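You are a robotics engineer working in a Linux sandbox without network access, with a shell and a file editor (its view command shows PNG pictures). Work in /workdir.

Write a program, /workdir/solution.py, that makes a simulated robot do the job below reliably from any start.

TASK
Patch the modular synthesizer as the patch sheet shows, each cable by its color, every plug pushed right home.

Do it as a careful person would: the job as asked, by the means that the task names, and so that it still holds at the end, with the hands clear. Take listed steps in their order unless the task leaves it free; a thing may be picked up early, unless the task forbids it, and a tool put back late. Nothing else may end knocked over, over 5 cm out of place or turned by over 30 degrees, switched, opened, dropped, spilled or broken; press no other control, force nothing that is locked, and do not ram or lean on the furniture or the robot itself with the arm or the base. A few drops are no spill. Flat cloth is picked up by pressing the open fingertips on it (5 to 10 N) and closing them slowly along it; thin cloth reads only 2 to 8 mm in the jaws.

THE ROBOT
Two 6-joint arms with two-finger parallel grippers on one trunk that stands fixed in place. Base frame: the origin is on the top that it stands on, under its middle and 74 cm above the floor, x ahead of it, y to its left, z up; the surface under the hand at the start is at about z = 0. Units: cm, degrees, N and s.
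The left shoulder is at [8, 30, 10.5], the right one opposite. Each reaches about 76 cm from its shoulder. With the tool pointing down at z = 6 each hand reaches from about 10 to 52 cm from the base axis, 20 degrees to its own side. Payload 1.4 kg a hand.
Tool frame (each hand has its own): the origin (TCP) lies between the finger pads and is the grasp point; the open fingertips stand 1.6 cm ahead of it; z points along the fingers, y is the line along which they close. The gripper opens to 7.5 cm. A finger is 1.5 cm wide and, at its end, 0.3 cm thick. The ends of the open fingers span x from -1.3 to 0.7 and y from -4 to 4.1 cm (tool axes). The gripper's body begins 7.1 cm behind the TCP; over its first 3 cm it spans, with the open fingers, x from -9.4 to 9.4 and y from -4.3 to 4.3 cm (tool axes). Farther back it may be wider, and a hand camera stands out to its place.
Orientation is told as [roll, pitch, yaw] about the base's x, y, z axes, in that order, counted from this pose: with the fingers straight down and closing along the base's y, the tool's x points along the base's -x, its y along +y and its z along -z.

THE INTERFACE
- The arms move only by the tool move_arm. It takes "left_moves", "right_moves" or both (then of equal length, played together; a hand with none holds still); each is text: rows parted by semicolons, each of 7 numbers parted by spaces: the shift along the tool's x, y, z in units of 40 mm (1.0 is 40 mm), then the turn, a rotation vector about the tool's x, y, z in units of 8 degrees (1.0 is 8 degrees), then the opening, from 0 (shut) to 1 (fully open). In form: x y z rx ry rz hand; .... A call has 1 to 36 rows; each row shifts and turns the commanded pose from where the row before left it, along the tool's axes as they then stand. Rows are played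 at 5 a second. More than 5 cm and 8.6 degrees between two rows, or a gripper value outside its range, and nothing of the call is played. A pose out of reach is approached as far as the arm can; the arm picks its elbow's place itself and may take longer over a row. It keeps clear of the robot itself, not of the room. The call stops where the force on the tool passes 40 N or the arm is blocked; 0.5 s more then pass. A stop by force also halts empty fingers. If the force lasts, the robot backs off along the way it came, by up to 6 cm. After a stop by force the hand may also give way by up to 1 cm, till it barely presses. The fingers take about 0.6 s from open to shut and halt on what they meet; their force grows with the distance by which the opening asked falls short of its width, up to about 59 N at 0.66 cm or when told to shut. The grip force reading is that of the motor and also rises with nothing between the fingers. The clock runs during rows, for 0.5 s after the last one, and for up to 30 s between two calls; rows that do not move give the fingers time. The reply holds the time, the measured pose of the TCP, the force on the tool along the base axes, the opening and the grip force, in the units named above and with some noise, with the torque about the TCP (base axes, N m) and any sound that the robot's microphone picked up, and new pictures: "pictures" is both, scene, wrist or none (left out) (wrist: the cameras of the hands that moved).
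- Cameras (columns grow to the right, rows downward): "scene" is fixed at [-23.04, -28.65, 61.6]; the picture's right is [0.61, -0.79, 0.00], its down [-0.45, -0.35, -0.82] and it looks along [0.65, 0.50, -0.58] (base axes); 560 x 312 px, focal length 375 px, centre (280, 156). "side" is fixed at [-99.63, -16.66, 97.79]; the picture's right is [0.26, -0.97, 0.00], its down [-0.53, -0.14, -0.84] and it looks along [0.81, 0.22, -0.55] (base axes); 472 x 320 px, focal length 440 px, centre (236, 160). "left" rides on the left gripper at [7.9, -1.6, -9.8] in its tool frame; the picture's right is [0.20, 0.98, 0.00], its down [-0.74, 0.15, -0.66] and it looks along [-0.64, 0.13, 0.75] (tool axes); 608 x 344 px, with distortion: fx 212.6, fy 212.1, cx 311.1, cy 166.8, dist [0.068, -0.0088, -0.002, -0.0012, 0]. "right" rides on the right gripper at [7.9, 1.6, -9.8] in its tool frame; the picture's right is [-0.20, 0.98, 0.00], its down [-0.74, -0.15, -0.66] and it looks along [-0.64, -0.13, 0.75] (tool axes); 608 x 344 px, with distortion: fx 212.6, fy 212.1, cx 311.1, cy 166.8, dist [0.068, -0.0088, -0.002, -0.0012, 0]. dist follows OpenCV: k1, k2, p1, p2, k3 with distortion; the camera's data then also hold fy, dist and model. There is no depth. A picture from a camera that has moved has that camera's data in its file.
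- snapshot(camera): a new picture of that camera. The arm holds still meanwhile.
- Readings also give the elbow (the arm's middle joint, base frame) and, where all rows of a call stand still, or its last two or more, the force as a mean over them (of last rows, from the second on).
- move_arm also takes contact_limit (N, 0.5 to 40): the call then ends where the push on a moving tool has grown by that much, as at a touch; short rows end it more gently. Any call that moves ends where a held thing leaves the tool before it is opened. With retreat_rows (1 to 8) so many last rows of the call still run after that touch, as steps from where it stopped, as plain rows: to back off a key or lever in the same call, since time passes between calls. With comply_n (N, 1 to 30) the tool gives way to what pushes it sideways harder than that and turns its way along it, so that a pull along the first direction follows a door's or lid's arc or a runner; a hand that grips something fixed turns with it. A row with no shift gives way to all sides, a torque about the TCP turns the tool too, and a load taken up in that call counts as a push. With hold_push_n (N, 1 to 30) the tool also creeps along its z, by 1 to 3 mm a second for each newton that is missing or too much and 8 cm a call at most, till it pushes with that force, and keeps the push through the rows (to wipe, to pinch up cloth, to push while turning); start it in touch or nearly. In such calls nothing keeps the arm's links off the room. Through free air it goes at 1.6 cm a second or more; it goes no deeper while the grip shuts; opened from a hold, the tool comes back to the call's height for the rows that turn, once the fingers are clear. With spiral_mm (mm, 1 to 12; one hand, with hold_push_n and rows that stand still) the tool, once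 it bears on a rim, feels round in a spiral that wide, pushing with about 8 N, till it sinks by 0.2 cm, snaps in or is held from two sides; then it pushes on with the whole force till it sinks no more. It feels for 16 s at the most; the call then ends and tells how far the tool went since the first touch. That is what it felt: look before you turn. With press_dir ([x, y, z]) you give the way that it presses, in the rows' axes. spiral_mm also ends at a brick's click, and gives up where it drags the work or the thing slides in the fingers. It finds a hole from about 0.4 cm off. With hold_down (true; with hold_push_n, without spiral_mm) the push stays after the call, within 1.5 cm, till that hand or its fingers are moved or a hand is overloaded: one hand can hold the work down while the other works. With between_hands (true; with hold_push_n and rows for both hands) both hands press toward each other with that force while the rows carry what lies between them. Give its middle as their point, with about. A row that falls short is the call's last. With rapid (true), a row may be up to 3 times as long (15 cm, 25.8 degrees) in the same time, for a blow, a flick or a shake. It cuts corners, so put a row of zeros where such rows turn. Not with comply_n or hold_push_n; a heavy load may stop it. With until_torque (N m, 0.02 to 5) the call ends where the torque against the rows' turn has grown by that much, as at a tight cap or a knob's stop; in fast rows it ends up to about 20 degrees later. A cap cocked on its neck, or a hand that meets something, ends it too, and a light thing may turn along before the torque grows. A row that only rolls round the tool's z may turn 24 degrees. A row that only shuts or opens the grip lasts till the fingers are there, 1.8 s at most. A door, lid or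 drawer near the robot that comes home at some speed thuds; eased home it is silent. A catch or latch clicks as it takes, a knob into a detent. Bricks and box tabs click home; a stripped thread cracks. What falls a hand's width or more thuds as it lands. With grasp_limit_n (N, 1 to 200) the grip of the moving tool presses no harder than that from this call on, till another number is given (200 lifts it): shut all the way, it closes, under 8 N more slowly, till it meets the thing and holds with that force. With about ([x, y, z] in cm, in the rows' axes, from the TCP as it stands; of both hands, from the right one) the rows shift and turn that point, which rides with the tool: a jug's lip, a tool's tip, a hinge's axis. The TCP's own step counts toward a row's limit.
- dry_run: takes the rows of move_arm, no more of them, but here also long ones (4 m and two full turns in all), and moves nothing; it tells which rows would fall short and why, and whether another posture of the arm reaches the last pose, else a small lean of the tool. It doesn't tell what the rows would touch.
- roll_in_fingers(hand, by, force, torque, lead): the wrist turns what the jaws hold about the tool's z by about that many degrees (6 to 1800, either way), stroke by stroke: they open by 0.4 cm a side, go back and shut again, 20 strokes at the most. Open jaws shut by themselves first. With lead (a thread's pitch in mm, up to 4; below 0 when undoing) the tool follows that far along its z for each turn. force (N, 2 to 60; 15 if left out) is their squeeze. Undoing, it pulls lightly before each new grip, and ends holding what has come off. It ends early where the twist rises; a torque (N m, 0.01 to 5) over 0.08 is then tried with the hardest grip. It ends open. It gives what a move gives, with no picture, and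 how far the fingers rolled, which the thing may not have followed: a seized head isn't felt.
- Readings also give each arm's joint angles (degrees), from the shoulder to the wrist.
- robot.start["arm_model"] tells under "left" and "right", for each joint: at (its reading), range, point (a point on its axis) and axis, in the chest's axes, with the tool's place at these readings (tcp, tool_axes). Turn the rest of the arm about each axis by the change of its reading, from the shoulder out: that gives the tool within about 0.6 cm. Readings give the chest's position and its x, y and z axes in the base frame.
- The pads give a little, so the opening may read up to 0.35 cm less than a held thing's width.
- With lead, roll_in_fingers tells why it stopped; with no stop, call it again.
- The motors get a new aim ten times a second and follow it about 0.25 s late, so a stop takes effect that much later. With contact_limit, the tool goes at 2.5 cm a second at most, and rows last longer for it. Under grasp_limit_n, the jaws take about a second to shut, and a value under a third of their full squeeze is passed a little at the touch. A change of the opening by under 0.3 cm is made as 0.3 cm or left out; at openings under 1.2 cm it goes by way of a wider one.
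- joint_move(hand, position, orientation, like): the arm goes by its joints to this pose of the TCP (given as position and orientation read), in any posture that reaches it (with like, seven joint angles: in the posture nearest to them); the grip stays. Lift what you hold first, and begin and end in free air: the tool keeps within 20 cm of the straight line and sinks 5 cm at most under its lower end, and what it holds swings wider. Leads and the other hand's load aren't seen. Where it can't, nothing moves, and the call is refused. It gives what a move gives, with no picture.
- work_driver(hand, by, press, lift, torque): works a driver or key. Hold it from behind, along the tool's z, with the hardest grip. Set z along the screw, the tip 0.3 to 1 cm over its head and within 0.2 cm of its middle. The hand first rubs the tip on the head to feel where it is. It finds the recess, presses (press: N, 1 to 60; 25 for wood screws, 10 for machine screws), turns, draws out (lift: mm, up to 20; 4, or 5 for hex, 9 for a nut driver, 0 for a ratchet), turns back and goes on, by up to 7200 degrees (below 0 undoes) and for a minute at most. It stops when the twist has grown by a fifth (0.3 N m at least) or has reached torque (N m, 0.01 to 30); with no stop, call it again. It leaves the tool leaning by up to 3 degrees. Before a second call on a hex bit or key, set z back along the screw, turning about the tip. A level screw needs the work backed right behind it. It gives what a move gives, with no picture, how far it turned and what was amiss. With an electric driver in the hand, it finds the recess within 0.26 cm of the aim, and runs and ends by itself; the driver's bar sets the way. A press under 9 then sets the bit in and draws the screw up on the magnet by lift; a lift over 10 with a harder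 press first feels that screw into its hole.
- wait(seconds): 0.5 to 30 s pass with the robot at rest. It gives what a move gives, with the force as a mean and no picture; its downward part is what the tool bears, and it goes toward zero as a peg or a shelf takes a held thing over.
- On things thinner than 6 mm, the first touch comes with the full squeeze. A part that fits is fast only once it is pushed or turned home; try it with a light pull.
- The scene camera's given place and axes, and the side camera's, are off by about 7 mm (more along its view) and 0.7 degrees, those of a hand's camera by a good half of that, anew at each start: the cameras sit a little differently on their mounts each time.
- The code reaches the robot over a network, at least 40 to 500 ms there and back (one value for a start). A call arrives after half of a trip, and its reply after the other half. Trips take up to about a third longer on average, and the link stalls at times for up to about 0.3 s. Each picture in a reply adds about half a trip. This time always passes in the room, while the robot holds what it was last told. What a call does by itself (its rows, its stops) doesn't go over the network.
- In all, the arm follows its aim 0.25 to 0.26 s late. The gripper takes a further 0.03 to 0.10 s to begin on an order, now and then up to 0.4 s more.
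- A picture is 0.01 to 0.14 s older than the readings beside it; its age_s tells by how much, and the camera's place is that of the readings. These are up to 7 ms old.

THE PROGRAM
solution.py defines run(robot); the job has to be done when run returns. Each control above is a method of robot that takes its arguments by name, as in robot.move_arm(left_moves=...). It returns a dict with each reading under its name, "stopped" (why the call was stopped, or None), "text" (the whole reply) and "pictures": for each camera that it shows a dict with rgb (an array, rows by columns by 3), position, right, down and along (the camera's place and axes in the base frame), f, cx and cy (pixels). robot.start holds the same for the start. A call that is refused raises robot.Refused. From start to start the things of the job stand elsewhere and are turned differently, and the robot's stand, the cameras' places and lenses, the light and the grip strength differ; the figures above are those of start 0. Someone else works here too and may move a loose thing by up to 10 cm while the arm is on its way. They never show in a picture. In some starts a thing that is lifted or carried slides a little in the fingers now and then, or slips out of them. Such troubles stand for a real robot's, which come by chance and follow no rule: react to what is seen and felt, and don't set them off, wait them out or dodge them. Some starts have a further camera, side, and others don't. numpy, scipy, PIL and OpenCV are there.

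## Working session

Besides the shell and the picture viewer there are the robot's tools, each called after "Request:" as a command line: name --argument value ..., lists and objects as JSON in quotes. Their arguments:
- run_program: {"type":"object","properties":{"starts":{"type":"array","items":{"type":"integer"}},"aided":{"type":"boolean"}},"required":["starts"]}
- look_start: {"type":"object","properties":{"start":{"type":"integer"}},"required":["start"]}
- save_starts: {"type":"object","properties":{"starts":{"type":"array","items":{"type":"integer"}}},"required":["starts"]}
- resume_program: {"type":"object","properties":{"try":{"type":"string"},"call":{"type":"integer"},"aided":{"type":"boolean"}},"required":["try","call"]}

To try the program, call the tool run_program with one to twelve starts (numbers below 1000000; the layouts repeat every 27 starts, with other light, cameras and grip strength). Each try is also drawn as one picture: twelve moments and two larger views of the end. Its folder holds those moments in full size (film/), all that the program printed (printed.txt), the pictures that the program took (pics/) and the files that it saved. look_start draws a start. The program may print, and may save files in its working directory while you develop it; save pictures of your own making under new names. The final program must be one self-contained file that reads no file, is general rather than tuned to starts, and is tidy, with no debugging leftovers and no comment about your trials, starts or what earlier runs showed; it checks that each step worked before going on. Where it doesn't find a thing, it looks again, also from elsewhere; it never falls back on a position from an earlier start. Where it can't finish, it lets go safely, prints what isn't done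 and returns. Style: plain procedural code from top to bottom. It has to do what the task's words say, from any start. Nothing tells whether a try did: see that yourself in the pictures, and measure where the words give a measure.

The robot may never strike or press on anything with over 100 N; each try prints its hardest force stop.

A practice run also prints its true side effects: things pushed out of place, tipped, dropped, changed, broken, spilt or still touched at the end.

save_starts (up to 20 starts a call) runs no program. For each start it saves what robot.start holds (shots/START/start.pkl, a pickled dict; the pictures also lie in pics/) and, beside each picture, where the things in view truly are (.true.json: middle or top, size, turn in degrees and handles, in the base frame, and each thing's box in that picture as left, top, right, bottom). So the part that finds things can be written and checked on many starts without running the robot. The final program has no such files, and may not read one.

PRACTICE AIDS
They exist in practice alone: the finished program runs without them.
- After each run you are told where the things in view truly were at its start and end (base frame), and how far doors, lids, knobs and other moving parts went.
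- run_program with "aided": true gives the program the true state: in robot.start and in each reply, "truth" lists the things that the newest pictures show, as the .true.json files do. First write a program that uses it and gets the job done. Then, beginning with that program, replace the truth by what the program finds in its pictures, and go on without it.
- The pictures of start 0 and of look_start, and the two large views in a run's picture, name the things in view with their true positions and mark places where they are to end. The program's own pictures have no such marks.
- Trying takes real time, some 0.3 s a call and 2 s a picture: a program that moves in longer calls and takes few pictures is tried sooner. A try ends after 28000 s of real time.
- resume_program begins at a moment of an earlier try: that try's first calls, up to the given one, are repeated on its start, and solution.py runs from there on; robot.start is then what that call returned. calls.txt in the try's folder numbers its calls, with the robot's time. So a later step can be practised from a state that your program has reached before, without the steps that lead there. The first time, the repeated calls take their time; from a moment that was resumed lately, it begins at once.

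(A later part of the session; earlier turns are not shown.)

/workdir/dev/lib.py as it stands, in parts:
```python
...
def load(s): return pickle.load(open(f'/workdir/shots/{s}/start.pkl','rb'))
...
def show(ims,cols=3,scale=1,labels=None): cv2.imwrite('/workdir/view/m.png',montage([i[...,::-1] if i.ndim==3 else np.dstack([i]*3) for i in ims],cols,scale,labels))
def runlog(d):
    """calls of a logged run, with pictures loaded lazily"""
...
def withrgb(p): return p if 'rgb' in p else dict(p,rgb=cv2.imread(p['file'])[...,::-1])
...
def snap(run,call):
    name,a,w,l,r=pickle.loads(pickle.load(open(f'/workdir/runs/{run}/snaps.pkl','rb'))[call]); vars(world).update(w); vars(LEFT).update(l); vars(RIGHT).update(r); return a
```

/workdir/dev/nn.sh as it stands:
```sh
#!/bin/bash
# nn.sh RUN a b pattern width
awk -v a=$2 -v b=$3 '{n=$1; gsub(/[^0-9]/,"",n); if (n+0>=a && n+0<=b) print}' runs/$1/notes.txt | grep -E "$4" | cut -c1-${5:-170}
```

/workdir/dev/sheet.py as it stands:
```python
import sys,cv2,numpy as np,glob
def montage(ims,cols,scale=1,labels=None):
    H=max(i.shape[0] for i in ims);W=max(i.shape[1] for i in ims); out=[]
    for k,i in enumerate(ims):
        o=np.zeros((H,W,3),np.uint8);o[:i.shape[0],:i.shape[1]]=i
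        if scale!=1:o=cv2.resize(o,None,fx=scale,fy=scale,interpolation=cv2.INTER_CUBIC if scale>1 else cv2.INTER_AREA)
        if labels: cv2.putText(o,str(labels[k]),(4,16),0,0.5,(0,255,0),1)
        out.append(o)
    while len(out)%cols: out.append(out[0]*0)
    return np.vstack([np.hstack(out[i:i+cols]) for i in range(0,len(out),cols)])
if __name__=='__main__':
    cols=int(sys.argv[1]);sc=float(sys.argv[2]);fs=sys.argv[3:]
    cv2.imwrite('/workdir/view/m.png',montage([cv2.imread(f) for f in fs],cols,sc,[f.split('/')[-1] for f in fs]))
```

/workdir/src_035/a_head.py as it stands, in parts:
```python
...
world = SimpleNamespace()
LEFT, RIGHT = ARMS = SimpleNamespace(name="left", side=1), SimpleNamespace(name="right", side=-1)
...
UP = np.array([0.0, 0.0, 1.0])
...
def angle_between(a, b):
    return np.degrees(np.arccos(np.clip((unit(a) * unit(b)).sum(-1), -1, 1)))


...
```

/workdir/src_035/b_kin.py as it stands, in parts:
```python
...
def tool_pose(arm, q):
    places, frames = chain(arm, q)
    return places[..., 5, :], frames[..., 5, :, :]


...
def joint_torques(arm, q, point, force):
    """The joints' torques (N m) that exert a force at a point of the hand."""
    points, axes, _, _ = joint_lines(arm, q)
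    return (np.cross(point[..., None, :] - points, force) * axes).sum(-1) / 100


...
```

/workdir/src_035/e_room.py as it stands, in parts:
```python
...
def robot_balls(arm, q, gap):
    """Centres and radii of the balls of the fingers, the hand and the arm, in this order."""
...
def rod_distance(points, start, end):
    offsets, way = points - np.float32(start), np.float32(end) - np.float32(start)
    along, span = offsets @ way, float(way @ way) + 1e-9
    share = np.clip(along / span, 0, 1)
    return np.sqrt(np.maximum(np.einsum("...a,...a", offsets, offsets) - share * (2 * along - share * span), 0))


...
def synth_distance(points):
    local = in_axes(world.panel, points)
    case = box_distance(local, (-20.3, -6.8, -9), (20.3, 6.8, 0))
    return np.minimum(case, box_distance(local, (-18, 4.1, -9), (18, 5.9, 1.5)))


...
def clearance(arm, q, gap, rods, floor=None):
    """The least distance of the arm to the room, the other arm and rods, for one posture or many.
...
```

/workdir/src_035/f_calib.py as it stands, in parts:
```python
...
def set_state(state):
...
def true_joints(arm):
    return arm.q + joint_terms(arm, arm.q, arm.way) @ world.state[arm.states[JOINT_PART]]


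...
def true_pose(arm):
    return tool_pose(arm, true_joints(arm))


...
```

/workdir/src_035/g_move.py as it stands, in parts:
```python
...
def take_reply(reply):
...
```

View /workdir/view/m.png

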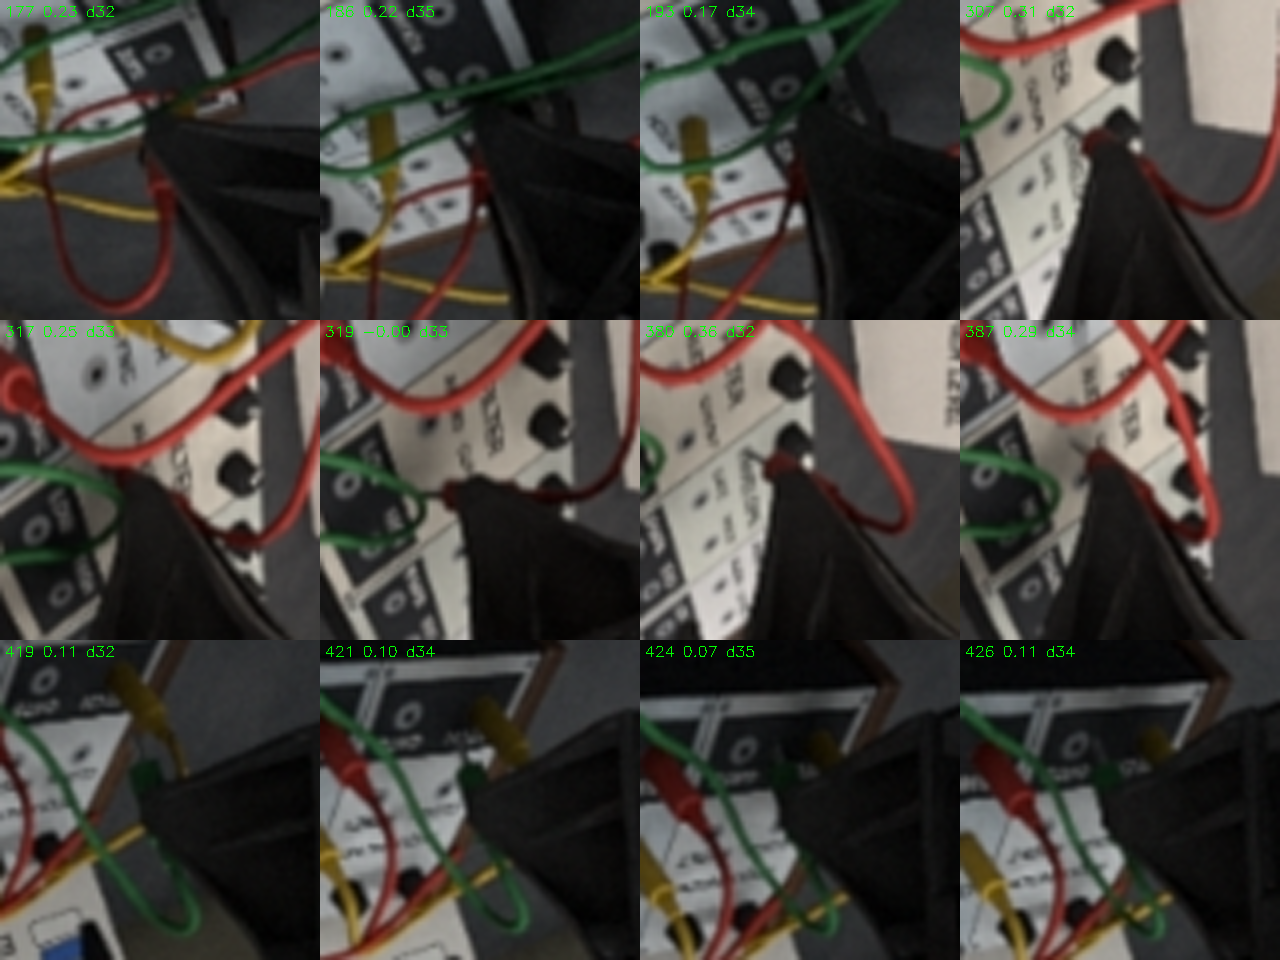

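```bash
cd /workdir && dev/nn.sh 035_start2 591 700 'watched|set_down|##|check_held' 140 | awk '{c++; if (c<=6 || /set_down|##|check_held/) print}' | cut -c1-150 | head -32; echo; dev/nn.sh 035_start3 759 905 'set_down|##|check_held|post_w' 150 | head -34
```

```text
[605 t1607] check_held [right] -> None [-0.11 -0.03  1.15  0.81 -0.    0.58] [([15.7, -38.9, 0.8], -82.0, 96), ([15.6, -41.4, 0.6], -80.0, 9
[609 t1624]    watched 0.23 marks1 moved [0.36 0.06 0.11] lean -0->-0.2 err [1.67 0.2  0.3 ] truetilt 1 slant 54 lead 0.4
[611 t1626]    watched 0.19 marks0 moved [ 0.34 -0.09  0.  ] lean 0->6.0 err [1.85 0.03 0.26] truetilt 1 slant 60 lead 0.3
[613 t1630] set_down [right [ 35.47 -25.57   5.  ] 4.52] -> None rel [-0.06  0.85  0.05] [([34.0, -25.9, 7.5], -89.0, 3)]
[614 t1630]    watched 0.15 marks0 moved [-0.1  -0.48  0.  ] lean 9->5.2 err [ 1.75 -0.39  0.22] truetilt 3 slant 56 lead 0.4
[616 t1633]    watched 0.29 marks1 moved [ 0.37 -0.16  0.  ] lean -0->7.7 err [ 2.15 -0.46  0.18] truetilt 2 slant 64 lead 0.2
[619 t1643] set_down [right [ 35.45 -26.57   5.  ] 4.52] -> None rel [ 0.1  -0.55 -0.28] [([34.0, -26.7, 7.2], -90.0, 2)]
[625 t1656] set_down [right [ 35.45 -26.57   5.  ] 4.52] -> None rel [0.28 0.12 0.29] [([34.3, -25.7, 7.5], -88.0, 5)]
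[632 t1671] set_down [right [ 35.6  -26.56   5.  ] 4.52] -> None rel [ 0.32  0.33 -0.02] [([34.1, -24.9, 7.6], -87.0, 2)]
[633 t1671] set_down [right [ 35.3  -26.59   5.  ] 4.52] RAISED a pose is out of reach
[648 t1712] check_held [right] -> None [-0.11 -0.02  1.17  0.81  0.    0.58] [([22.4, -30.6, 0.6], -115.0, 90), ([14.0, -46.6, 0.6], -44.0, 
[656 t1736] set_down [right [ 35.47 -25.57   5.  ] 4.52] -> None rel [-0.1   0.9   0.01] [([35.0, -25.8, 7.6], -94.0, 2)]
[658 t1741] ## bear z7.6 al-2 sd0 ht51 slant53/66 w1.13 F-1 g14 => z7.6 al-2 sd0 ht52 slant54/66 w1.13 F2 g14
[667 t1758] set_down [right [ 36.01 -25.68   5.  ] -27.48] -> None rel [0.36 1.11 0.3 ] [([34.0, -25.4, 7.5], -116.0, 6)]
[675 t1776] set_down [right [ 35.46 -26.52   5.  ] -27.48] -> None rel [ 0.36 -0.31 -0.3 ] [([33.6, -26.6, 7.5], -116.0, 13)]
[677 t1781] ## bear z7.5 al-13 sd2 ht44 slant57/48 w1.13 F-2 g13 => z7.2 al-32 sd4 ht43 slant74/48 w1.13 F6 g14
[679 t1786] ## bear z7.2 al-32 sd4 ht43 slant74/42 w1.13 F1 g14 => z6.5 al-50 sd5 ht26 slant75/42 w1.13 F1 g14
[682 t1793] ## bear z6.5 al-50 sd5 ht25 slant75/25 w1.1 F-0 g30 => z6.2 al-54 sd5 ht23 slant77/25 w1.1 F13 g30
[683 t1798] ## bear z6.2 al-54 sd5 ht23 slant77/25 w1.1 F13 g30 => z6.0 al-68 sd5 ht22 slant89/25 w1.1 F18 g30
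[686 t1802] ## push_in z6.5 al-50 sd5 ht25 slant75/25 w1.13 F-1 g14 => z5.8 al-77 sd9 ht22 slant99/0 w2.58 F4 g0
[690 t1811] ## regrip z5.8 al-77 sd9 ht22 slant99/0 w2.58 F4 g0 RAISED the fingers found no plug in the jack

[768 t1782] check_held [right] -> None [-0.32 -0.    0.87  1.    0.    0.  ] [([42.0, -41.2, 0.6], -27.0, 90), ([46.3, -44.7, 0.6], -11.0, 90)]
[773 t1795] ## bear z0.6 al-90 sd-1 ht1 slant90/90 w1.12 F1 g11 => z1.0 al-107 sd-4 ht34 slant73/90 w1.14 F6 g12
[774 t1796] check_held [right] -> None [ 0.06  0.04  1.17  0.91 -0.    0.41] [([36.7, -42.6, 1.0], -26.0, 107), ([44.7, -45.6, 0.6], 16.0, 90)]
[775 t1798] ## turn_in_fingers z4.5 al-90 sd-2 ht1 slant90/90 w1.1 F0 g50 => z4.9 al-106 sd-3 ht33 slant73/66 w1.09 F1 g50
[778 t1810] post_watch [right [out 6] 8.47] -> None 35.081953397578914 -93.67144635890548
[783 t1818] set_down [right [ 47.31 -24.47   5.  ] 8.47] -> None rel [ 0.35  0.9  -0.03] [([47.2, -24.6, 7.5], -85.0, 11)]
[785 t1822] ## bear z7.5 al-11 sd1 ht63 slant74/62 w1.14 F0 g12 => z7.4 al-22 sd1 ht51 slant73/62 w1.14 F2 g12
[793 t1832] set_down [right [ 47.31 -24.47   5.  ] 8.47] -> None rel [-0.31  1.11 -0.43] [([46.1, -25.0, 7.4], -85.0, 20)]
[800 t1848] set_down [right [ 47.36 -25.47   5.  ] 8.47] -> None rel [-0.14  0.38 -0.43] [([47.2, -25.5, 7.2], -84.0, 34)]
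[802 t1853] ## bear z7.2 al-34 sd2 ht40 slant74/52 w1.14 F-1 g12 => z5.9 al-73 sd3 ht36 slant109/52 w1.14 F6 g12
[804 t1857] ## bear z5.9 al-73 sd3 ht37 slant110/37 w1.13 F-1 g12 => z5.9 al-86 sd1 ht24 slant110/37 w1.13 F2 g12
[807 t1865] ## bear z5.9 al-86 sd1 ht24 slant110/24 w1.09 F1 g28 => z5.9 al-87 sd-1 ht23 slant110/24 w1.09 F10 g27
[808 t1869] ## bear z5.9 al-87 sd-1 ht23 slant110/24 w1.09 F10 g27 => z5.9 al-87 sd-1 ht22 slant109/24 w1.09 F20 g28
[811 t1874] ## push_in z5.9 al-86 sd1 ht24 slant110/24 w1.13 F1 g12 => z5.6 al-90 sd9 ht23 slant113/0 w2.58 F1 g0
[815 t1880] ## regrip z5.6 al-90 sd9 ht23 slant113/0 w2.58 F1 g0 RAISED the fingers found no plug in the jack
[825 t1898] ## regrip z5.6 al-72 sd55 ht29 slant119/0 w2.6 F-1 g0 RAISED the fingers found no plug in the jack
[836 t1934] check_held [right] -> None [0.32 0.03 1.43 0.83 0.   0.56] [([46.4, -25.6, 5.6], -88.0, 90), ([45.8, -44.9, 0.7], 8.0, 95)]
[840 t1949] post_watch [right [out 6] 8.47] -> None 36.14054586858658 -93.36580837013821
[845 t1957] set_down [right [ 47.31 -24.47   5.  ] 8.47] -> None rel [0.5  1.07 0.28] [([46.9, -24.9, 7.6], -99.0, 0)]
[853 t1973] set_down [right [ 47.36 -25.47   5.  ] 8.47] -> None rel [ 0.09  0.25 -0.05] [([47.0, -25.5, 7.5], -98.0, 4)]
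[860 t1988] set_down [right [ 47.36 -25.47   5.  ] 8.47] -> None rel [0.18 0.29 0.11] [([46.5, -25.2, 7.5], -98.0, 3)]
[867 t2002] set_down [right [ 47.5  -25.45   5.  ] 8.47] -> None rel [ 0.32  0.48 -0.13] [([46.8, -25.0, 7.6], -98.0, 3)]
[874 t2016] set_down [right [ 47.21 -25.49   5.  ] 8.47] -> None rel [0.03 0.44 0.01] [([46.3, -25.0, 7.6], -98.0, 3)]
[880 t2028] set_down [right [ 47.65 -25.43   5.  ] 8.47] -> None rel [ 0.51  0.32 -0.01] [([46.3, -25.1, 7.5], -97.0, 3)]
[888 t2044] set_down [right [ 47.06 -25.51   5.  ] 8.47] -> None rel [-0.21  0.24 -0.23] [([45.0, -25.1, 7.5], -97.0, 10)]
[890 t2050] ## bear z7.5 al-10 sd3 ht52 slant62/51 w1.11 F-1 g10 => z7.4 al-22 sd6 ht52 slant74/51 w1.11 F8 g11
[892 t2054] ## bear z7.4 al-22 sd6 ht52 slant75/52 w1.11 F1 g11 => z7.6 al-53 sd8 ht21 slant75/52 w1.11 F0 g11
[895 t2061] ## bear z7.6 al-53 sd8 ht21 slant75/21 w1.09 F-0 g29 => z4.7 al-62 sd7 ht12 slant74/21 w1.09 F0 g29
[896 t2066] ## bear z4.7 al-62 sd7 ht12 slant74/21 w1.09 F0 g29 => z1.5 al-70 sd5 ht5 slant75/21 w1.09 F1 g29
[899 t2071] ## push_in z7.6 al-53 sd8 ht21 slant75/21 w1.11 F1 g11 => z0.6 al-90 sd-2 ht2 slant92/0 w2.58 F1 g0
[905 t2083] ## regrip z0.6 al-90 sd-2 ht2 slant92/0 w2.58 F1 g0 RAISED the fingers found no plug in the jack
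```

```bash
cd /workdir && dev/nn.sh 035_start6 528 560 '.' 210 | grep -v ' see ' | head -40; grep -E '^(54[1-9]|55[0-8])\b' runs/035_start6/calls.txt | cut -c1-140 | head -20; cat dev/tr.py dev/pics.py
```

```text
[528 t1221] heard snap
[528 t1225] ## bear z6.7 al-1 sd-0 ht24 slant25/25 w1.11 F11 g30 => z6.2 al-2 sd-0 ht23 slant25/25 w1.11 F18 g30
[530 t1228] push_in [right [out 1]] -> None
[530 t1228] ## push_in z6.8 al-5 sd-0 ht25 slant30/25 w1.12 F1 g11 => z6.2 al-2 sd-0 ht24 slant26/0 w2.59 F1 g0
[531 t1230] plug_in [green [out 1]] -> None
[531 t1230] connect [green [out 1]] -> True
[531 t1230] >> connect [green [in 6]]
[531 t1230] >> plug_in [green [in 6]]
[532 t1235] park [left] -> None
[533 t1237] find_plugs [[view+] green] -> [[[25.    0.65  0.6  -0.99  0.1  -0.01] 0.95] [[24.85 -0.71  1.83  0.73  0.48 -0.49] 0.66]]
[534 t1242] find_plugs [[view+ view-] green] -> [[[24.8  -0.17  1.35 -0.68  0.57 -0.47] 0.93]]
[534 t1242] refit_plug [view+ green [24.8  -0.17  1.35 -0.68  0.57 -0.47] [ 0.17  0.73 -0.67]] -> [[24.82 -0.18  1.35 -0.68  0.57 -0.47] 0.89]
[534 t1242] refit_plug [view- green [24.8  -0.17  1.35 -0.68  0.57 -0.47] [-0.01  0.55 -0.84]] -> [[24.79 -0.15  1.36 -0.68  0.55 -0.48] 0.83]
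[534 t1242] locate [green] -> [[[24.8  -0.17  1.35 -0.7   0.55 -0.45]] [view+ view-]] [([24.3, 0.1, 1.2], 54.0, 65), ([34.3, -11.7, 6.2], -50.0, 1)]
[534 t1242] choose_grasp [[[24.8  -0.17  1.35 -0.7   0.55 -0.45]] green dict 0.00] -> <right s61 t7 c1.8 [24.8  -0.17  1.35 -0.7   0.55 -0.45]>
[535 t1248] refit_plug [view- green [24.8  -0.17  1.35 -0.7   0.55 -0.45] [ 0.19 -0.39 -0.9 ]] -> [[24.7  -0.1   1.3  -0.73  0.52 -0.45] 0.86]
[536 t1250] refit_plug [view- green [24.7  -0.1   1.3  -0.73  0.52 -0.45] [ 0.24 -0.45 -0.86]] -> [[24.66 -0.12  1.3  -0.74  0.51 -0.44] 0.78]
[538 t1253] take [<right s61 t7 c1.8 [24.8  -0.17  1.35 -0.7   0.55 -0.45]> green] RAISED the fingers did not close on the plug's body
[538 t1253] plug_in [green [in 6]] RAISED the fingers did not close on the plug's body
[541 t1262] back_off [right [in 6]] -> None
[541 t1262] >> plug_in [green [in 6]]
[542 t1265] find_plugs [[view-] green] -> [[[25.05  4.15  3.03 -0.41  0.31 -0.86] 0.87] [[23.13  3.49  5.64 -0.6  -0.19  0.78] 0.48]]
[543 t1269] find_plugs [[view- view-] green] -> []
[543 t1269] find_plugs [[view-] green] -> [[[23.97 13.53  0.6   0.7   0.72  0.01] 0.65]]
[544 t1269] STOP stopped in row 32 (right hand): the arm was blocked (hand on something outside); the commanded pose is now the measured one []
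[544 t1277] park [right] RAISED the arm was stopped
[545 t1277] find_plugs [[view-] green] -> []
[546 t1277] find_plugs [[view-] green] -> []
[548 t1279] heard thud
[548 t1283] find_plugs [[view-] green] -> []
[548 t1283] find_plugs [[view-] green] -> []
[549 t1286] find_plugs [[view-] green] -> []
[549 t1286] find_plugs [[view-] green] -> []
[550 t1291] find_plugs [[view-] green] -> []
[550 t1291] find_plugs [[view-] green] -> []
[551 t1295] find_plugs [[view-] green] -> []
[551 t1295] find_plugs [[view-] green] -> []
[552 t1299] find_plugs [[view-] green] -> [[[ 24.22 -60.72   1.3   -0.11  -0.87  -0.48] 0.47] [[ 22.47 -65.82   1.03  -0.18  -0.91  -0.37] 0.47]]
[553 t1304] find_plugs [[view- view-] green] -> []
[553 t1304] find_plugs [[view-] green] -> []
541 1277.6 s snapshot
542 1278.7 s joint_move
543 1283.0 s move_arm
544 1286.2 s move_arm
545 1291.0 s move_arm
546 1295.4 s move_arm
547 1299.0 s move_arm
548 1303.7 s move_arm
549 1307.6 s move_arm
550 1308.5 s joint_move
551 1309.6 s move_arm
552 1310.5 s move_arm
553 1313.1 s move_arm
554 1314.1 s joint_move
555 1315.2 s move_arm
556 1316.1 s move_arm
557 1318.2 s move_arm
558 1319.2 s joint_move
"""tr.py RUN COLOUR FIRST LAST: truth of a colour's plugs and the hand per call"""
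from lib import *
import sys,re,glob
L=runlog(sys.argv[1]); col=sys.argv[2]; a,b=int(sys.argv[3]),int(sys.argv[4]); arm=sys.argv[5] if len(sys.argv)>5 else 'left'
first=open(glob.glob(f'/workdir/runs/{sys.argv[1]}*')[0]+'/notes.txt').readline(); 
m=re.search(r'RESUMED (\d+)',first); n=int(m.group(1)) if m else 0
for e in L[1:]:
    if e[0]=='call':
        n+=1; r=e[3]
        if a<=n<=b and 'clock' in r:
            print(n,r['clock'],r[arm+'_position'],[round(x) for x in r[arm+'_orientation']],'w',r[arm+'_grip_width'],'F',[round(x) for x in r[arm+'_contact_force']],*[(t['centre'],round(t['yaw']),t['tilt']) for t in r.get('truth',[]) if col in t['name']])
"""pics.py RUN FIRST LAST [cols scale gain]: montage of the pictures of calls FIRST..LAST"""
from lib import *
import sys
L=runlog(sys.argv[1]); a,b=int(sys.argv[2]),int(sys.argv[3]); cols=int(sys.argv[4]) if len(sys.argv)>4 else 3; sc=float(sys.argv[5]) if len(sys.argv)>5 else 0.8; gain=float(sys.argv[6]) if len(sys.argv)>6 else 1.3
import re,glob
first=open(glob.glob(f'/workdir/runs/{sys.argv[1]}*')[0]+'/notes.txt').readline(); 
m=re.search(r'RESUMED (\d+)',first); n=int(m.group(1)) if m else 0
ims=[];labs=[]
for e in L[1:]:
    if e[0]=='call':
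        n+=1
        if a<=n<=b:
            for k,p in e[3].get('pictures',{}).items():
                im=withrgb(p)['rgb']; ims.append(cv2.resize(np.uint8(255*(im/255.)**(1/gain)),(608,344))); labs.append(f'{n} {k}')
show(ims,cols,sc,labs)
```

```bash
cd /workdir/dev && python3 tr.py 035_start6 green 535 556 right | cut -c1-190; python3 - <<'EOF'
exec(open('/workdir/dev/lib.py').read())
L=runlog('035_start6'); n=0
for e in L[1:]:
    if e[0]=='call':
        n+=1; r=e[3]
        if n in (530,543,544,548,553,554,558,572) and 'clock' in r:
            print(n,[(t['centre'],t['yaw']) for t in r.get('truth',[]) if 'synth' in t['name']],'L',r['left_position'],r['left_joint angles'],'R',r['right_joint angles'],r['right_elbow'])
EOF
python3 pics.py 035_start6 538 554 4 0.55
```

```text
535 1247.8 [24.86, 0.62, 7.5] [-5, 2, -45] w 3.79 F [1, 0, -1] ([24.3, 0.1, 1.2], 54, 65) ([34.3, -11.7, 6.2], -50, 1)
536 1250.1 [24.55, 0.84, 4.62] [-5, 2, -43] w 3.79 F [-1, -2, -1] ([24.3, 0.1, 1.2], 54, 65) ([34.3, -11.7, 6.2], -50, 1)
537 1252.3 [24.37, 0.68, 2.6] [-6, 3, -43] w 3.79 F [0, 1, 1] ([24.3, 0.1, 1.2], 54, 65) ([34.3, -11.7, 6.2], -50, 1)
538 1253.2 [24.34, 0.68, 2.6] [-6, 2, -43] w 1.48 F [1, 1, 2] ([24.4, 0.1, 1.2], 55, 64) ([34.3, -11.7, 6.2], -50, 1)
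539 1254.4 [24.37, 0.64, 2.61] [-6, 2, -43] w 1.48 F [0, 0, 0] ([24.4, 0.1, 1.2], 55, 64) ([34.3, -11.7, 6.2], -50, 1)
540 1260.0 [24.35, 0.66, 2.62] [-6, 2, -43] w 2.04 F [1, 1, 1] ([24.4, 0.2, 1.2], 54, 64) ([34.3, -11.7, 6.2], -50, 1)
541 1262.5 [25.15, 0.86, 5.9] [-6, 3, -43] w 2.04 F [0, -5, -12] ([24.6, 0.5, 1.2], 56, 64) ([34.6, -11.0, 6.3], -51, 1)
542 1265.4 [17.46, -0.24, 11.06] [2, -14, -6] w 2.06 F [3, 1, -13] ([22.6, 3.9, 4.7], 31, 22) ([28.3, -6.8, 12.6], -52, 12)
543 1269.2 [20.28, -3.04, 5.59] [6, -27, 56] w 2.1 F [1, 2, -10] ([21.4, 9.1, 1.8], 41, 48) ([29.2, -2.9, 8.4], -58, 4)
544 1277.1 [17.0, -67.57, 49.14] [65, -75, -142] w 2.16 F [0, 3, -16] ([-0.5, -72.7, 49.5], 99, 47) ([10.9, -65.3, 49.0], 49, 66)
547 1278.7 [18.11, -66.11, 36.54] [26, -52, -104] w 2.16 F [1, 0, -20] ([3.4, -77.9, 37.3], 106, 45) ([13.5, -68.7, 37.4], 43, 71)
548 1283.0 [28.82, -39.59, 10.05] [16, 19, -66] w 2.53 F [-2, -6, -4] ([37.9, -50.1, 2.0], -62, 40) ([26.2, -56.4, 7.8], -141, 9)
549 1286.2 [17.49, -16.54, 10.14] [11, 33, -49] w 2.55 F [1, -7, -1] ([21.9, -34.3, 6.2], -120, 1)
550 1291.0 [47.45, -47.19, 7.88] [28, -1, -112] w 2.55 F [-6, -1, -5] ([43.6, -50.2, 1.3], -54, 61) ([32.8, -55.2, 6.5], 178, 2)
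551 1295.4 [39.29, -33.7, 12.63] [-26, 51, -152] w 2.55 F [0, -4, 1] ([41.0, -42.5, 1.9], -80, 62) ([27.4, -45.8, 6.2], -146, 0)
552 1299.0 [19.33, -46.4, 11.72] [0, -1, -113] w 2.53 F [-4, -11, -15] ([24.7, -52.7, 6.3], -93, 31) ([12.4, -55.5, 9.2], -162, 49)
553 1303.7 [16.86, -62.69, 7.54] [-2, -3, -16] w 2.55 F [-15, -4, -10] ([21.7, -67.9, 6.5], -176, 47)
554 1307.6 [32.96, -40.91, 17.99] [-5, -1, -10] w 2.53 F [-1, -2, -12] ([40.1, -46.9, 16.1], -146, 20)
555 1308.5 [32.79, -40.64, 16.71] [-3, 2, -9] w 2.53 F [0, 0, -11] ([40.3, -46.0, 14.4], -145, 16)
556 1309.6 [32.76, -40.22, 16.06] [-2, 4, -8] w 2.53 F [0, -1, -10] ([40.5, -45.7, 13.6], -145, 15)
530 [([46.9, -18.0, 3.2], -44.0)] L [35.19, 4.14, 23.34] [34.1, 17.7, 0.0, 60.9, 79.9, 62.0, -46.0] R [32.1, -0.1, 0.0, 117.2, 37.0, 86.5, -0.4] [7.6, -29.0, 36.9]
543 [([40.6, -10.7, 4.5], -53.0)] L [30.44, 16.39, 71.68] [27.7, -11.1, 0.0, 47.7, 13.6, 87.7, 0.5] R [59.2, -5.7, 0.0, 127.6, 30.7, 85.6, 3.2] [5.69, -30.49, 36.81]
544 [([9.2, -62.1, 35.1], 60.0)] L [30.43, 16.43, 71.69] [27.6, -11.1, 0.0, 47.7, 13.6, 87.7, 0.6] R [-74.3, -5.5, 0.0, 59.5, 42.4, 92.2, 13.8] [5.87, -29.5, 36.79]
548 [([21.2, -68.8, 2.5], -131.0)] L [30.43, 16.4, 71.7] [27.6, -11.1, 0.0, 47.7, 13.6, 87.7, 0.6] R [-41.7, 10.5, 0.0, 105.7, 74.5, 67.7, 24.7] [11.11, -34.49, 36.49]
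553 [([16.0, -72.4, -5.9], -165.0)] L [30.43, 16.4, 71.7] [27.6, -11.1, 0.0, 47.7, 13.6, 87.7, 0.6] R [-66.6, 19.6, 0.0, 92.4, 64.9, 88.6, -50.6] [10.29, -40.0, 35.4]
554 [([34.7, -57.9, 8.5], -136.0)] L [30.42, 16.43, 71.7] [27.6, -11.1, 0.0, 47.7, 13.6, 87.7, 0.6] R [-18.2, 13.6, 0.0, 76.7, 88.3, 94.6, -8.5] [13.81, -32.5, 36.21]
558 [([35.9, -56.3, 3.8], -135.0)] L [30.43, 16.47, 71.7] [27.5, -11.1, 0.0, 47.7, 13.6, 87.6, 0.6] R [-11.1, 27.5, 0.0, 80.4, 84.6, 94.0, -16.4] [20.0, -32.71, 33.91]
572 [([35.8, -56.3, 3.8], -135.0)] L [30.41, 16.48, 71.73] [27.5, -11.1, 0.0, 47.6, 13.6, 87.7, 0.6] R [-9.4, 27.1, 0.0, 81.7, 85.2, 97.3, -10.1] [19.8, -32.29, 34.0]
```

View /workdir/view/m.png

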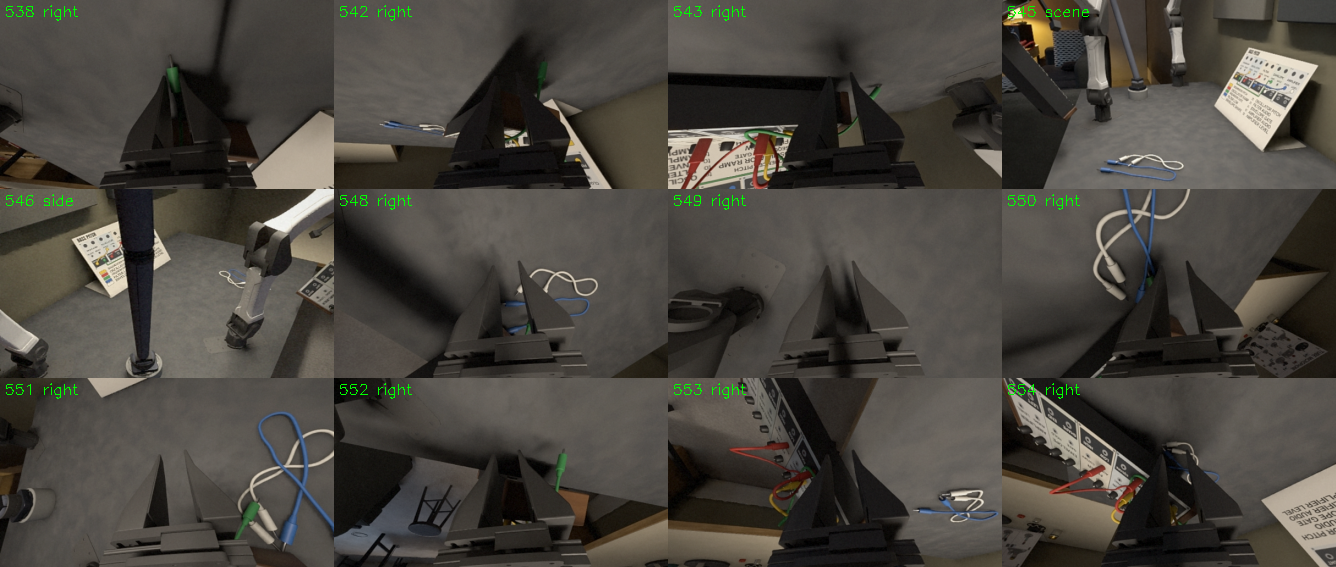

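```bash
cd /workdir/dev && python3 - <<'EOF'
exec(open('/workdir/dev/lib.py').read())
L=runlog('035_start6'); n=0; ims=[]; lab=[]
for e in L[1:]:
    if e[0]=='call':
        n+=1
        if n in (533,534,535,536,538,543):
            for k,p in e[3].get('pictures',{}).items():
                im=withrgb(p)['rgb']; im=np.uint8(255*(im/255.)**(1/1.6))
                ims.append(im if n<535 else cv2.resize(im[90:344,100:549],(608,344))); lab.append(str(n))
show(ims,2,1,lab)
EOF
```

```text
(no output)
```

View /workdir/view/m.png

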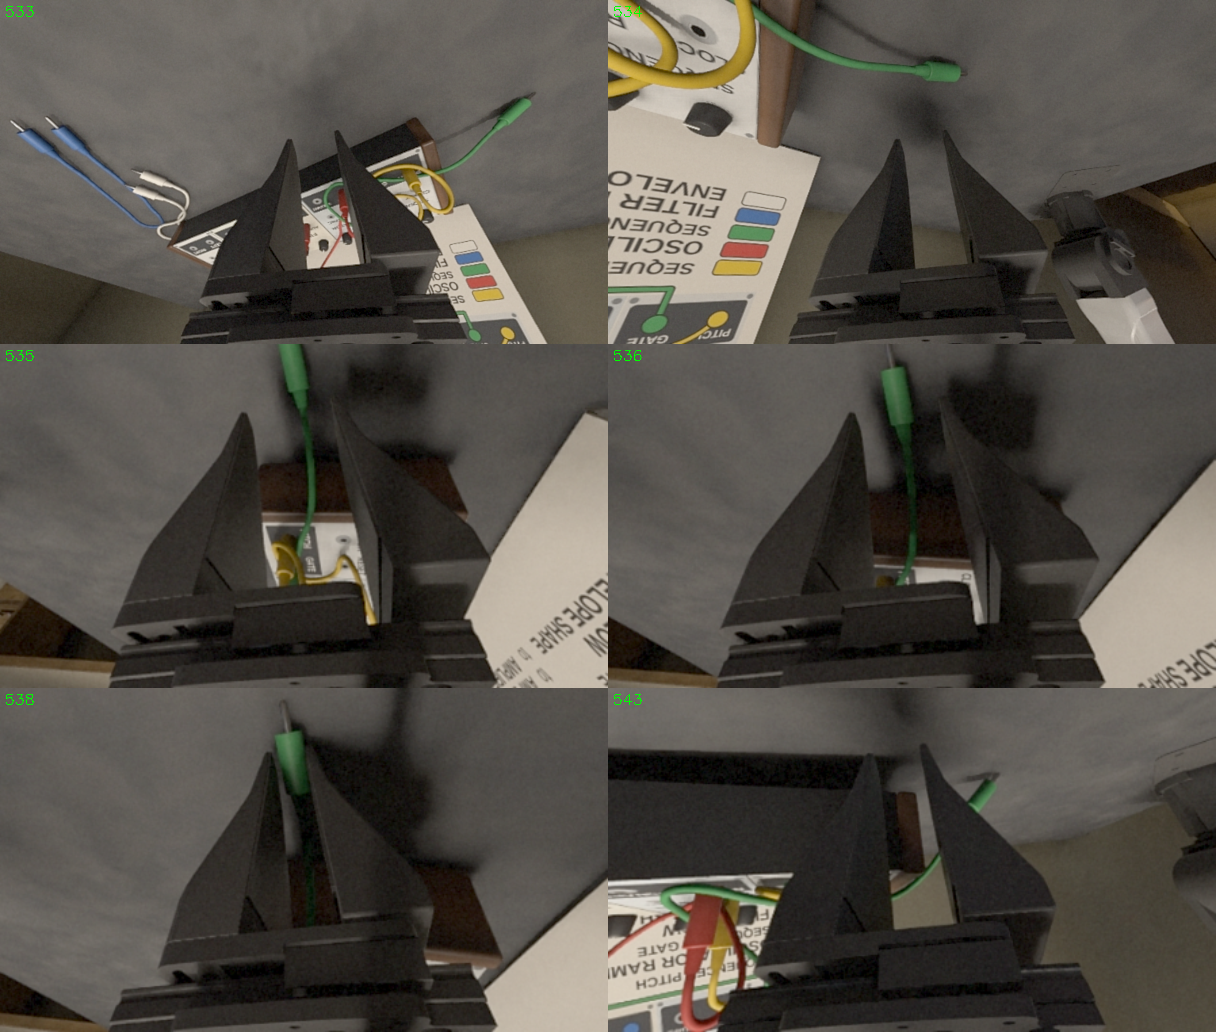

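```bash
cd /workdir && dev/nn.sh 035_start2 366 375 '.' 200 | grep -v ' see \|refit\|find_pl' | head; dev/nn.sh 035_start8 834 842 '.' 200 | grep -v ' see \|refit' | head -12; dev/nn.sh 035_start6 101 141 'STOP|REFUS|choose|locate' 230 | head -12; cd dev; python3 tr.py 035_start2 green 368 375 right | cut -c1-170;  python3 tr.py 035_start8 white 838 841 right | cut -c1-170
```

```text
[369 t973] check_held [right] -> None [-0.36  0.    0.89  1.    0.    0.02] [([32.8, -7.7, 6.2], -74.0, 1), ([22.2, -15.4, 0.7], 69.0, 86)]
[370 t975] take [<right s90 t5 c1.4 [ 23.71 -15.5    0.71  -0.95   0.32  -0.08]> green] -> None [-0.36  0.    0.89  1.    0.    0.02] 1.08
[374 t981] STOP stopped in row 17 (right hand): the force on the tool passed its limit at 40 N (the readings are from after the stop); the commanded pose is now the measured one []
[374 t985] ## bear z1.5 al83 sd-4 ht10 slant-78/89 w1.13 F1 g14 RAISED the arm was stopped
[374 t985] ## turn_in_fingers z4.6 al86 sd-5 ht3 slant-83/89 w1.08 F-0 g52 RAISED the arm was stopped
[374 t985] plug_in [green [in 6]] RAISED the arm was stopped
[834 t2052]    watched 0.29 marks1 moved [0.21 0.49 0.  ] lean 2->-4.9 err [1.73 1.06 3.33] truetilt 17 slant 55 lead -2.1
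[839 t2065] set_down [right [ 41.3 -15.6   5. ] -0.56] -> None rel [-1.84 -0.28 -2.17] [([37.5, -16.6, 2.4], -92.0, 21)]
[840 t2065]    watched 0.38 marks1 moved [-0.2   0.09  0.  ] lean -4->8.4 err [1.39 1.67 5.31] truetilt 21 slant 67 lead -4.6
[841 t2065] STOP stopped in row 12 (right hand): the force on the tool passed its limit at 53 N (the readings are from after the stop); the commanded pose is now the measured one []
[841 t2069] set_down [right [ 41.  -15.6   5. ] -0.56] RAISED the arm was stopped
[841 t2069] insert [right [out 6]] RAISED the arm was stopped
[841 t2069] plug_in [white [out 6]] RAISED the arm was stopped
[103 t275] locate [yellow] -> [[[ 3.84 -7.1   0.79 -0.91  0.39 -0.14]] [view- view+]] [([3.5, -7.4, 0.8], -110.0, 82), ([27.3, -15.8, 0.6], 9.0, 90)]
[103 t275] choose_grasp [[[ 3.84 -7.1   0.79 -0.91  0.39 -0.14]] yellow dict 0.60] -> <right s50 t32 c0.6 [ 3.84 -7.1   0.79 -0.91  0.39 -0.14]>
[109 t288] STOP None ["right hand out of reach, approached as far as the arm can: row 2 (row 2: the arm would meet the robot's body; short by 0.5 cm and 1.0 degrees)"]
[111 t290] STOP None ["right hand out of reach, approached as far as the arm can: row 1 (row 1: the arm would meet the robot's body; short by 1.0 cm and 1.0 degrees)"]
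[115 t294] STOP stopped in row 1 (right hand): the arm was blocked (arm near the robot's body); the commanded pose is now the measured one []
[118 t302] locate [yellow] -> [[[ 3.64 -6.79  0.77 -0.9   0.41 -0.12]] [view- view-]] [([3.3, -7.0, 0.8], -113.0, 83), ([27.2, -15.8, 0.6], 10.0, 90)]
[118 t302] choose_grasp [[[ 3.64 -6.79  0.77 -0.9   0.41 -0.12]] yellow dict 1.20] -> <right s50 t33 c0.8 [ 3.64 -6.79  0.77 -0.9   0.41 -0.12]>
[124 t314] STOP None ["right hand out of reach, approached as far as the arm can: row 2 (row 2: the arm would meet the robot's body; short by 0.8 cm and 1.0 degrees)"]
[126 t316] STOP None ["right hand out of reach, approached as far as the arm can: row 1 (row 1: the arm would meet the robot's body; short by 1.0 cm and 1.0 degrees)"]
[130 t320] STOP None ["right hand out of reach, approached as far as the arm can: row 1 (row 1: the arm would meet the robot's body; short by 1.6 cm and 1.0 degrees)"]
[131 t321] REFUSED joint_move it found no way there; nothing moved
[132 t321] STOP None ["right hand out of reach, approached as far as the arm can: row 1 (row 1: the arm would meet the robot's body; short by 0.4 cm and 2.0 degrees)"]
368 971.8 [22.31, -16.28, 1.59] [-4, -3, -16] w 2.97 F [-3, -3, 10] ([32.8, -7.7, 6.2], -74, 1) ([22.1, -15.7, 0.7], 69, 85)
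369 972.9 [22.48, -15.9, 1.55] [-3, -3, -16] w 1.08 F [-1, -1, 7] ([32.8, -7.7, 6.2], -74, 1) ([22.2, -15.4, 0.7], 69, 86)
370 975.4 [22.52, -15.74, 5.48] [-3, -3, -16] w 1.08 F [1, -1, 0] ([32.8, -7.7, 6.2], -74, 1) ([22.2, -15.3, 4.6], 69, 86)
371 977.5 [19.12, -18.57, 4.71] [5, -6, -32] w 1.08 F [5, 1, 0] ([32.8, -7.7, 6.2], -74, 2) ([19.2, -17.9, 4.0], 53, 83)
372 980.5 [19.56, -18.34, 2.18] [6, -6, -32] w 1.08 F [4, 1, 2] ([32.8, -7.7, 6.2], -74, 2) ([19.7, -17.7, 1.5], 53, 83)
373 981.4 [19.58, -18.36, 2.18] [6, -6, -32] w 1.13 F [5, 1, 1] ([32.8, -7.7, 6.2], -74, 2) ([19.7, -17.7, 1.5], 54, 83)
374 985.4 [20.43, -18.54, 1.93] [10, 27, -28] w 1.13 F [1, 0, 3] ([32.8, -7.7, 6.2], -74, 2) ([20.4, -18.1, 1.0], 65, 102)
375 986.3 [20.56, -18.49, 1.91] [10, 27, -28] w 1.13 F [1, 1, 2] ([32.8, -7.7, 6.2], -74, 2) ([20.5, -18.0, 1.0], 65, 102)
838 2064.2 [36.55, -15.73, 4.23] [-16, -59, 12] w 1.05 F [-4, 2, 6] ([30.2, -18.3, 1.1], -87, 67) ([37.4, -16.6, 2.4], -92, 21)
839 2065.2 [36.62, -15.76, 4.33] [-16, -59, 12] w 1.05 F [-2, -2, 2] ([30.2, -18.3, 1.1], -87, 67) ([37.5, -16.6, 2.4], -92, 21)
841 2068.6 [37.43, -13.86, 4.63] [-4, -63, 9] w 1.05 F [0, -2, 6] ([30.1, -17.9, 0.9], -82, 71) ([38.2, -14.4, 2.7], -84, 16)
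```

```bash
cd /workdir/dev && cat > sm.py <<'EOF'
"""sm.py RUN...: when the synth moved"""
exec(open('/workdir/dev/lib.py').read())
import re
for d in sorted(sum((glob.glob(f'/workdir/runs/{a}*') for a in sys.argv[1:]),[])):
    try: L=pickle.load(open(d+'/log.pkl','rb'))
    except Exception: continue
    m=re.search(r'RESUMED (\d+)',open(d+'/notes.txt').readline()); n=int(m.group(1)) if m else 0; last=None; out=[]
    for e in L[1:]:
        if e[0]=='call':
            n+=1; S=[t for t in e[3].get('truth',[]) if 'synth' in t['name']]
            if S:
                s=np.r_[S[0]['centre'][:2],S[0]['yaw']]
                if last is None: last=s
                if np.abs(s-last)[:2].max()>0.15 or abs(s-last)[2]>1.5: out.append(f'{n}:{np.round(s-last,1).tolist()}'); last=s
    print(d.split('/')[-1],*out[:6])
EOF
python3 sm.py 030 031 032 034 035
```

```text
030_start5
031_start13
031_start2
031_start3 745:[-13.1, 9.1, -7.0]
031_start4
031_start6 118:[-0.2, 0.3, -1.0] 303:[0.1, -0.7, 2.0]
031_start8
032_start4
034_start13
034_start4
035_start2 423:[-0.3, 0.0, 0.0]
035_start3
035_start6 541:[0.2, 0.4, -2.0] 542:[-7.1, 4.7, 0.0] 543:[0.6, 2.2, -7.0] 544:[-31.4, -51.4, 113.0] 545:[1.6, -1.5, 8.0] 546:[1.8, -5.6, 19.0]
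035_start8
```

```bash
cd /workdir/dev && cat > at.py <<'EOF'
"""at(run,call): restores the state nearest before a call and takes that call's readings"""
exec(open('/workdir/dev/lib.py').read())
import re
def at(run,call):
    S=pickle.load(open(f'/workdir/runs/{run}/snaps.pkl','rb')); snap(run,max(k for k in S if k<=call))
    L=runlog(run); m=re.search(r'RESUMED (\d+)',open(f'/workdir/runs/{run}/notes.txt').readline()); n=int(m.group(1)) if m else 0; last=None
    for e in L[1:]:
        if e[0]=='call':
            n+=1
            if n>call: break
            if 'clock' in e[3]: last=e
        if e[0]=='keep' and e[1]=='see': set_state(e[2]['state']); world.filled=e[2]['filled']
    st=world.state.copy(); take_reply(dict(last[3],pictures={})); set_state(st); return last
EOF
python3 - <<'EOF'
exec(open('/workdir/dev/at.py').read())
e=at('035_start2',374); q=true_joints(RIGHT); c,r=robot_balls(RIGHT,q,1.1)
print(q, true_pose(RIGHT)[0], angle_between(true_pose(RIGHT)[1][:,2],-UP)); d=synth_distance(c)-r; print('synth',d.min(),d.argmin(),'table',(c[:,2]-r)[24:].min(),(c[:,2]-r)[24:].argmin()+24,(c[:,2]-r)[:24].min(), e[3]['text'][:400])
print(joint_torques(RIGHT,q,true_pose(RIGHT)[0],-UP))
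for k in (108,109,124,130):
    e=at('035_start6',k); 
    for arm,qq in ((RIGHT.drawn,RIGHT.q),):
        arm.side=-1; c,r=robot_balls(arm,qq,3); d=rod_distance(c,(0,0,0),(0,0,7))-r; d2=rod_distance(c,(0,0,7),(-18,0,80))-r; print(k,qq,tool_pose(arm,qq)[0],d.min(),d.argmin(),c[d.argmin()],d2.min(),d2.argmin(),c[d2.argmin()],clearance(RIGHT,true_joints(RIGHT),3,[],0))
EOF
```

```text
[  8.47   7.53 133.16  53.97 -25.58  37.63] [ 21.86 -18.15   1.92] 28.88926544962596
synth -0.92311555 26 table 1.1223977 24 0.19482598 
[ 0.    0.15  0.12 -0.09  0.09 -0.01]
108 [ 62.31  -1.11 145.56  38.65 -37.64  87.63] [ 2.97 -6.43  2.6 ] 5.1643376 0 [ 2.72 -4.54  1.56] 5.5037913 40 [ 3.79 -4.61 16.37] 0.7409806251525879
109 [ 61.88  -2.36 144.43  41.38 -37.72  87.08] [ 3.11 -6.45  3.42] 5.2530484 0 [ 2.86 -4.56  2.39] 5.803888 40 [ 3.95 -4.64 17.19] 0.8244709968566895
124 [ 62.99  -3.04 146.85  38.44 -38.52  91.41] [ 2.48 -6.52  2.97] 5.0415564 0 [ 2.28 -4.64  1.91] 5.4306207 40 [ 3.7  -4.5  16.68] 0.577171802520752
130 [ 63.03  -3.01 146.83  38.67 -38.64  91.52] [ 2.42 -6.56  3.  ] 5.053696 0 [ 2.22 -4.68  1.93] 5.4276843 40 [ 3.7  -4.49 16.7 ] 0.5804009437561035
```

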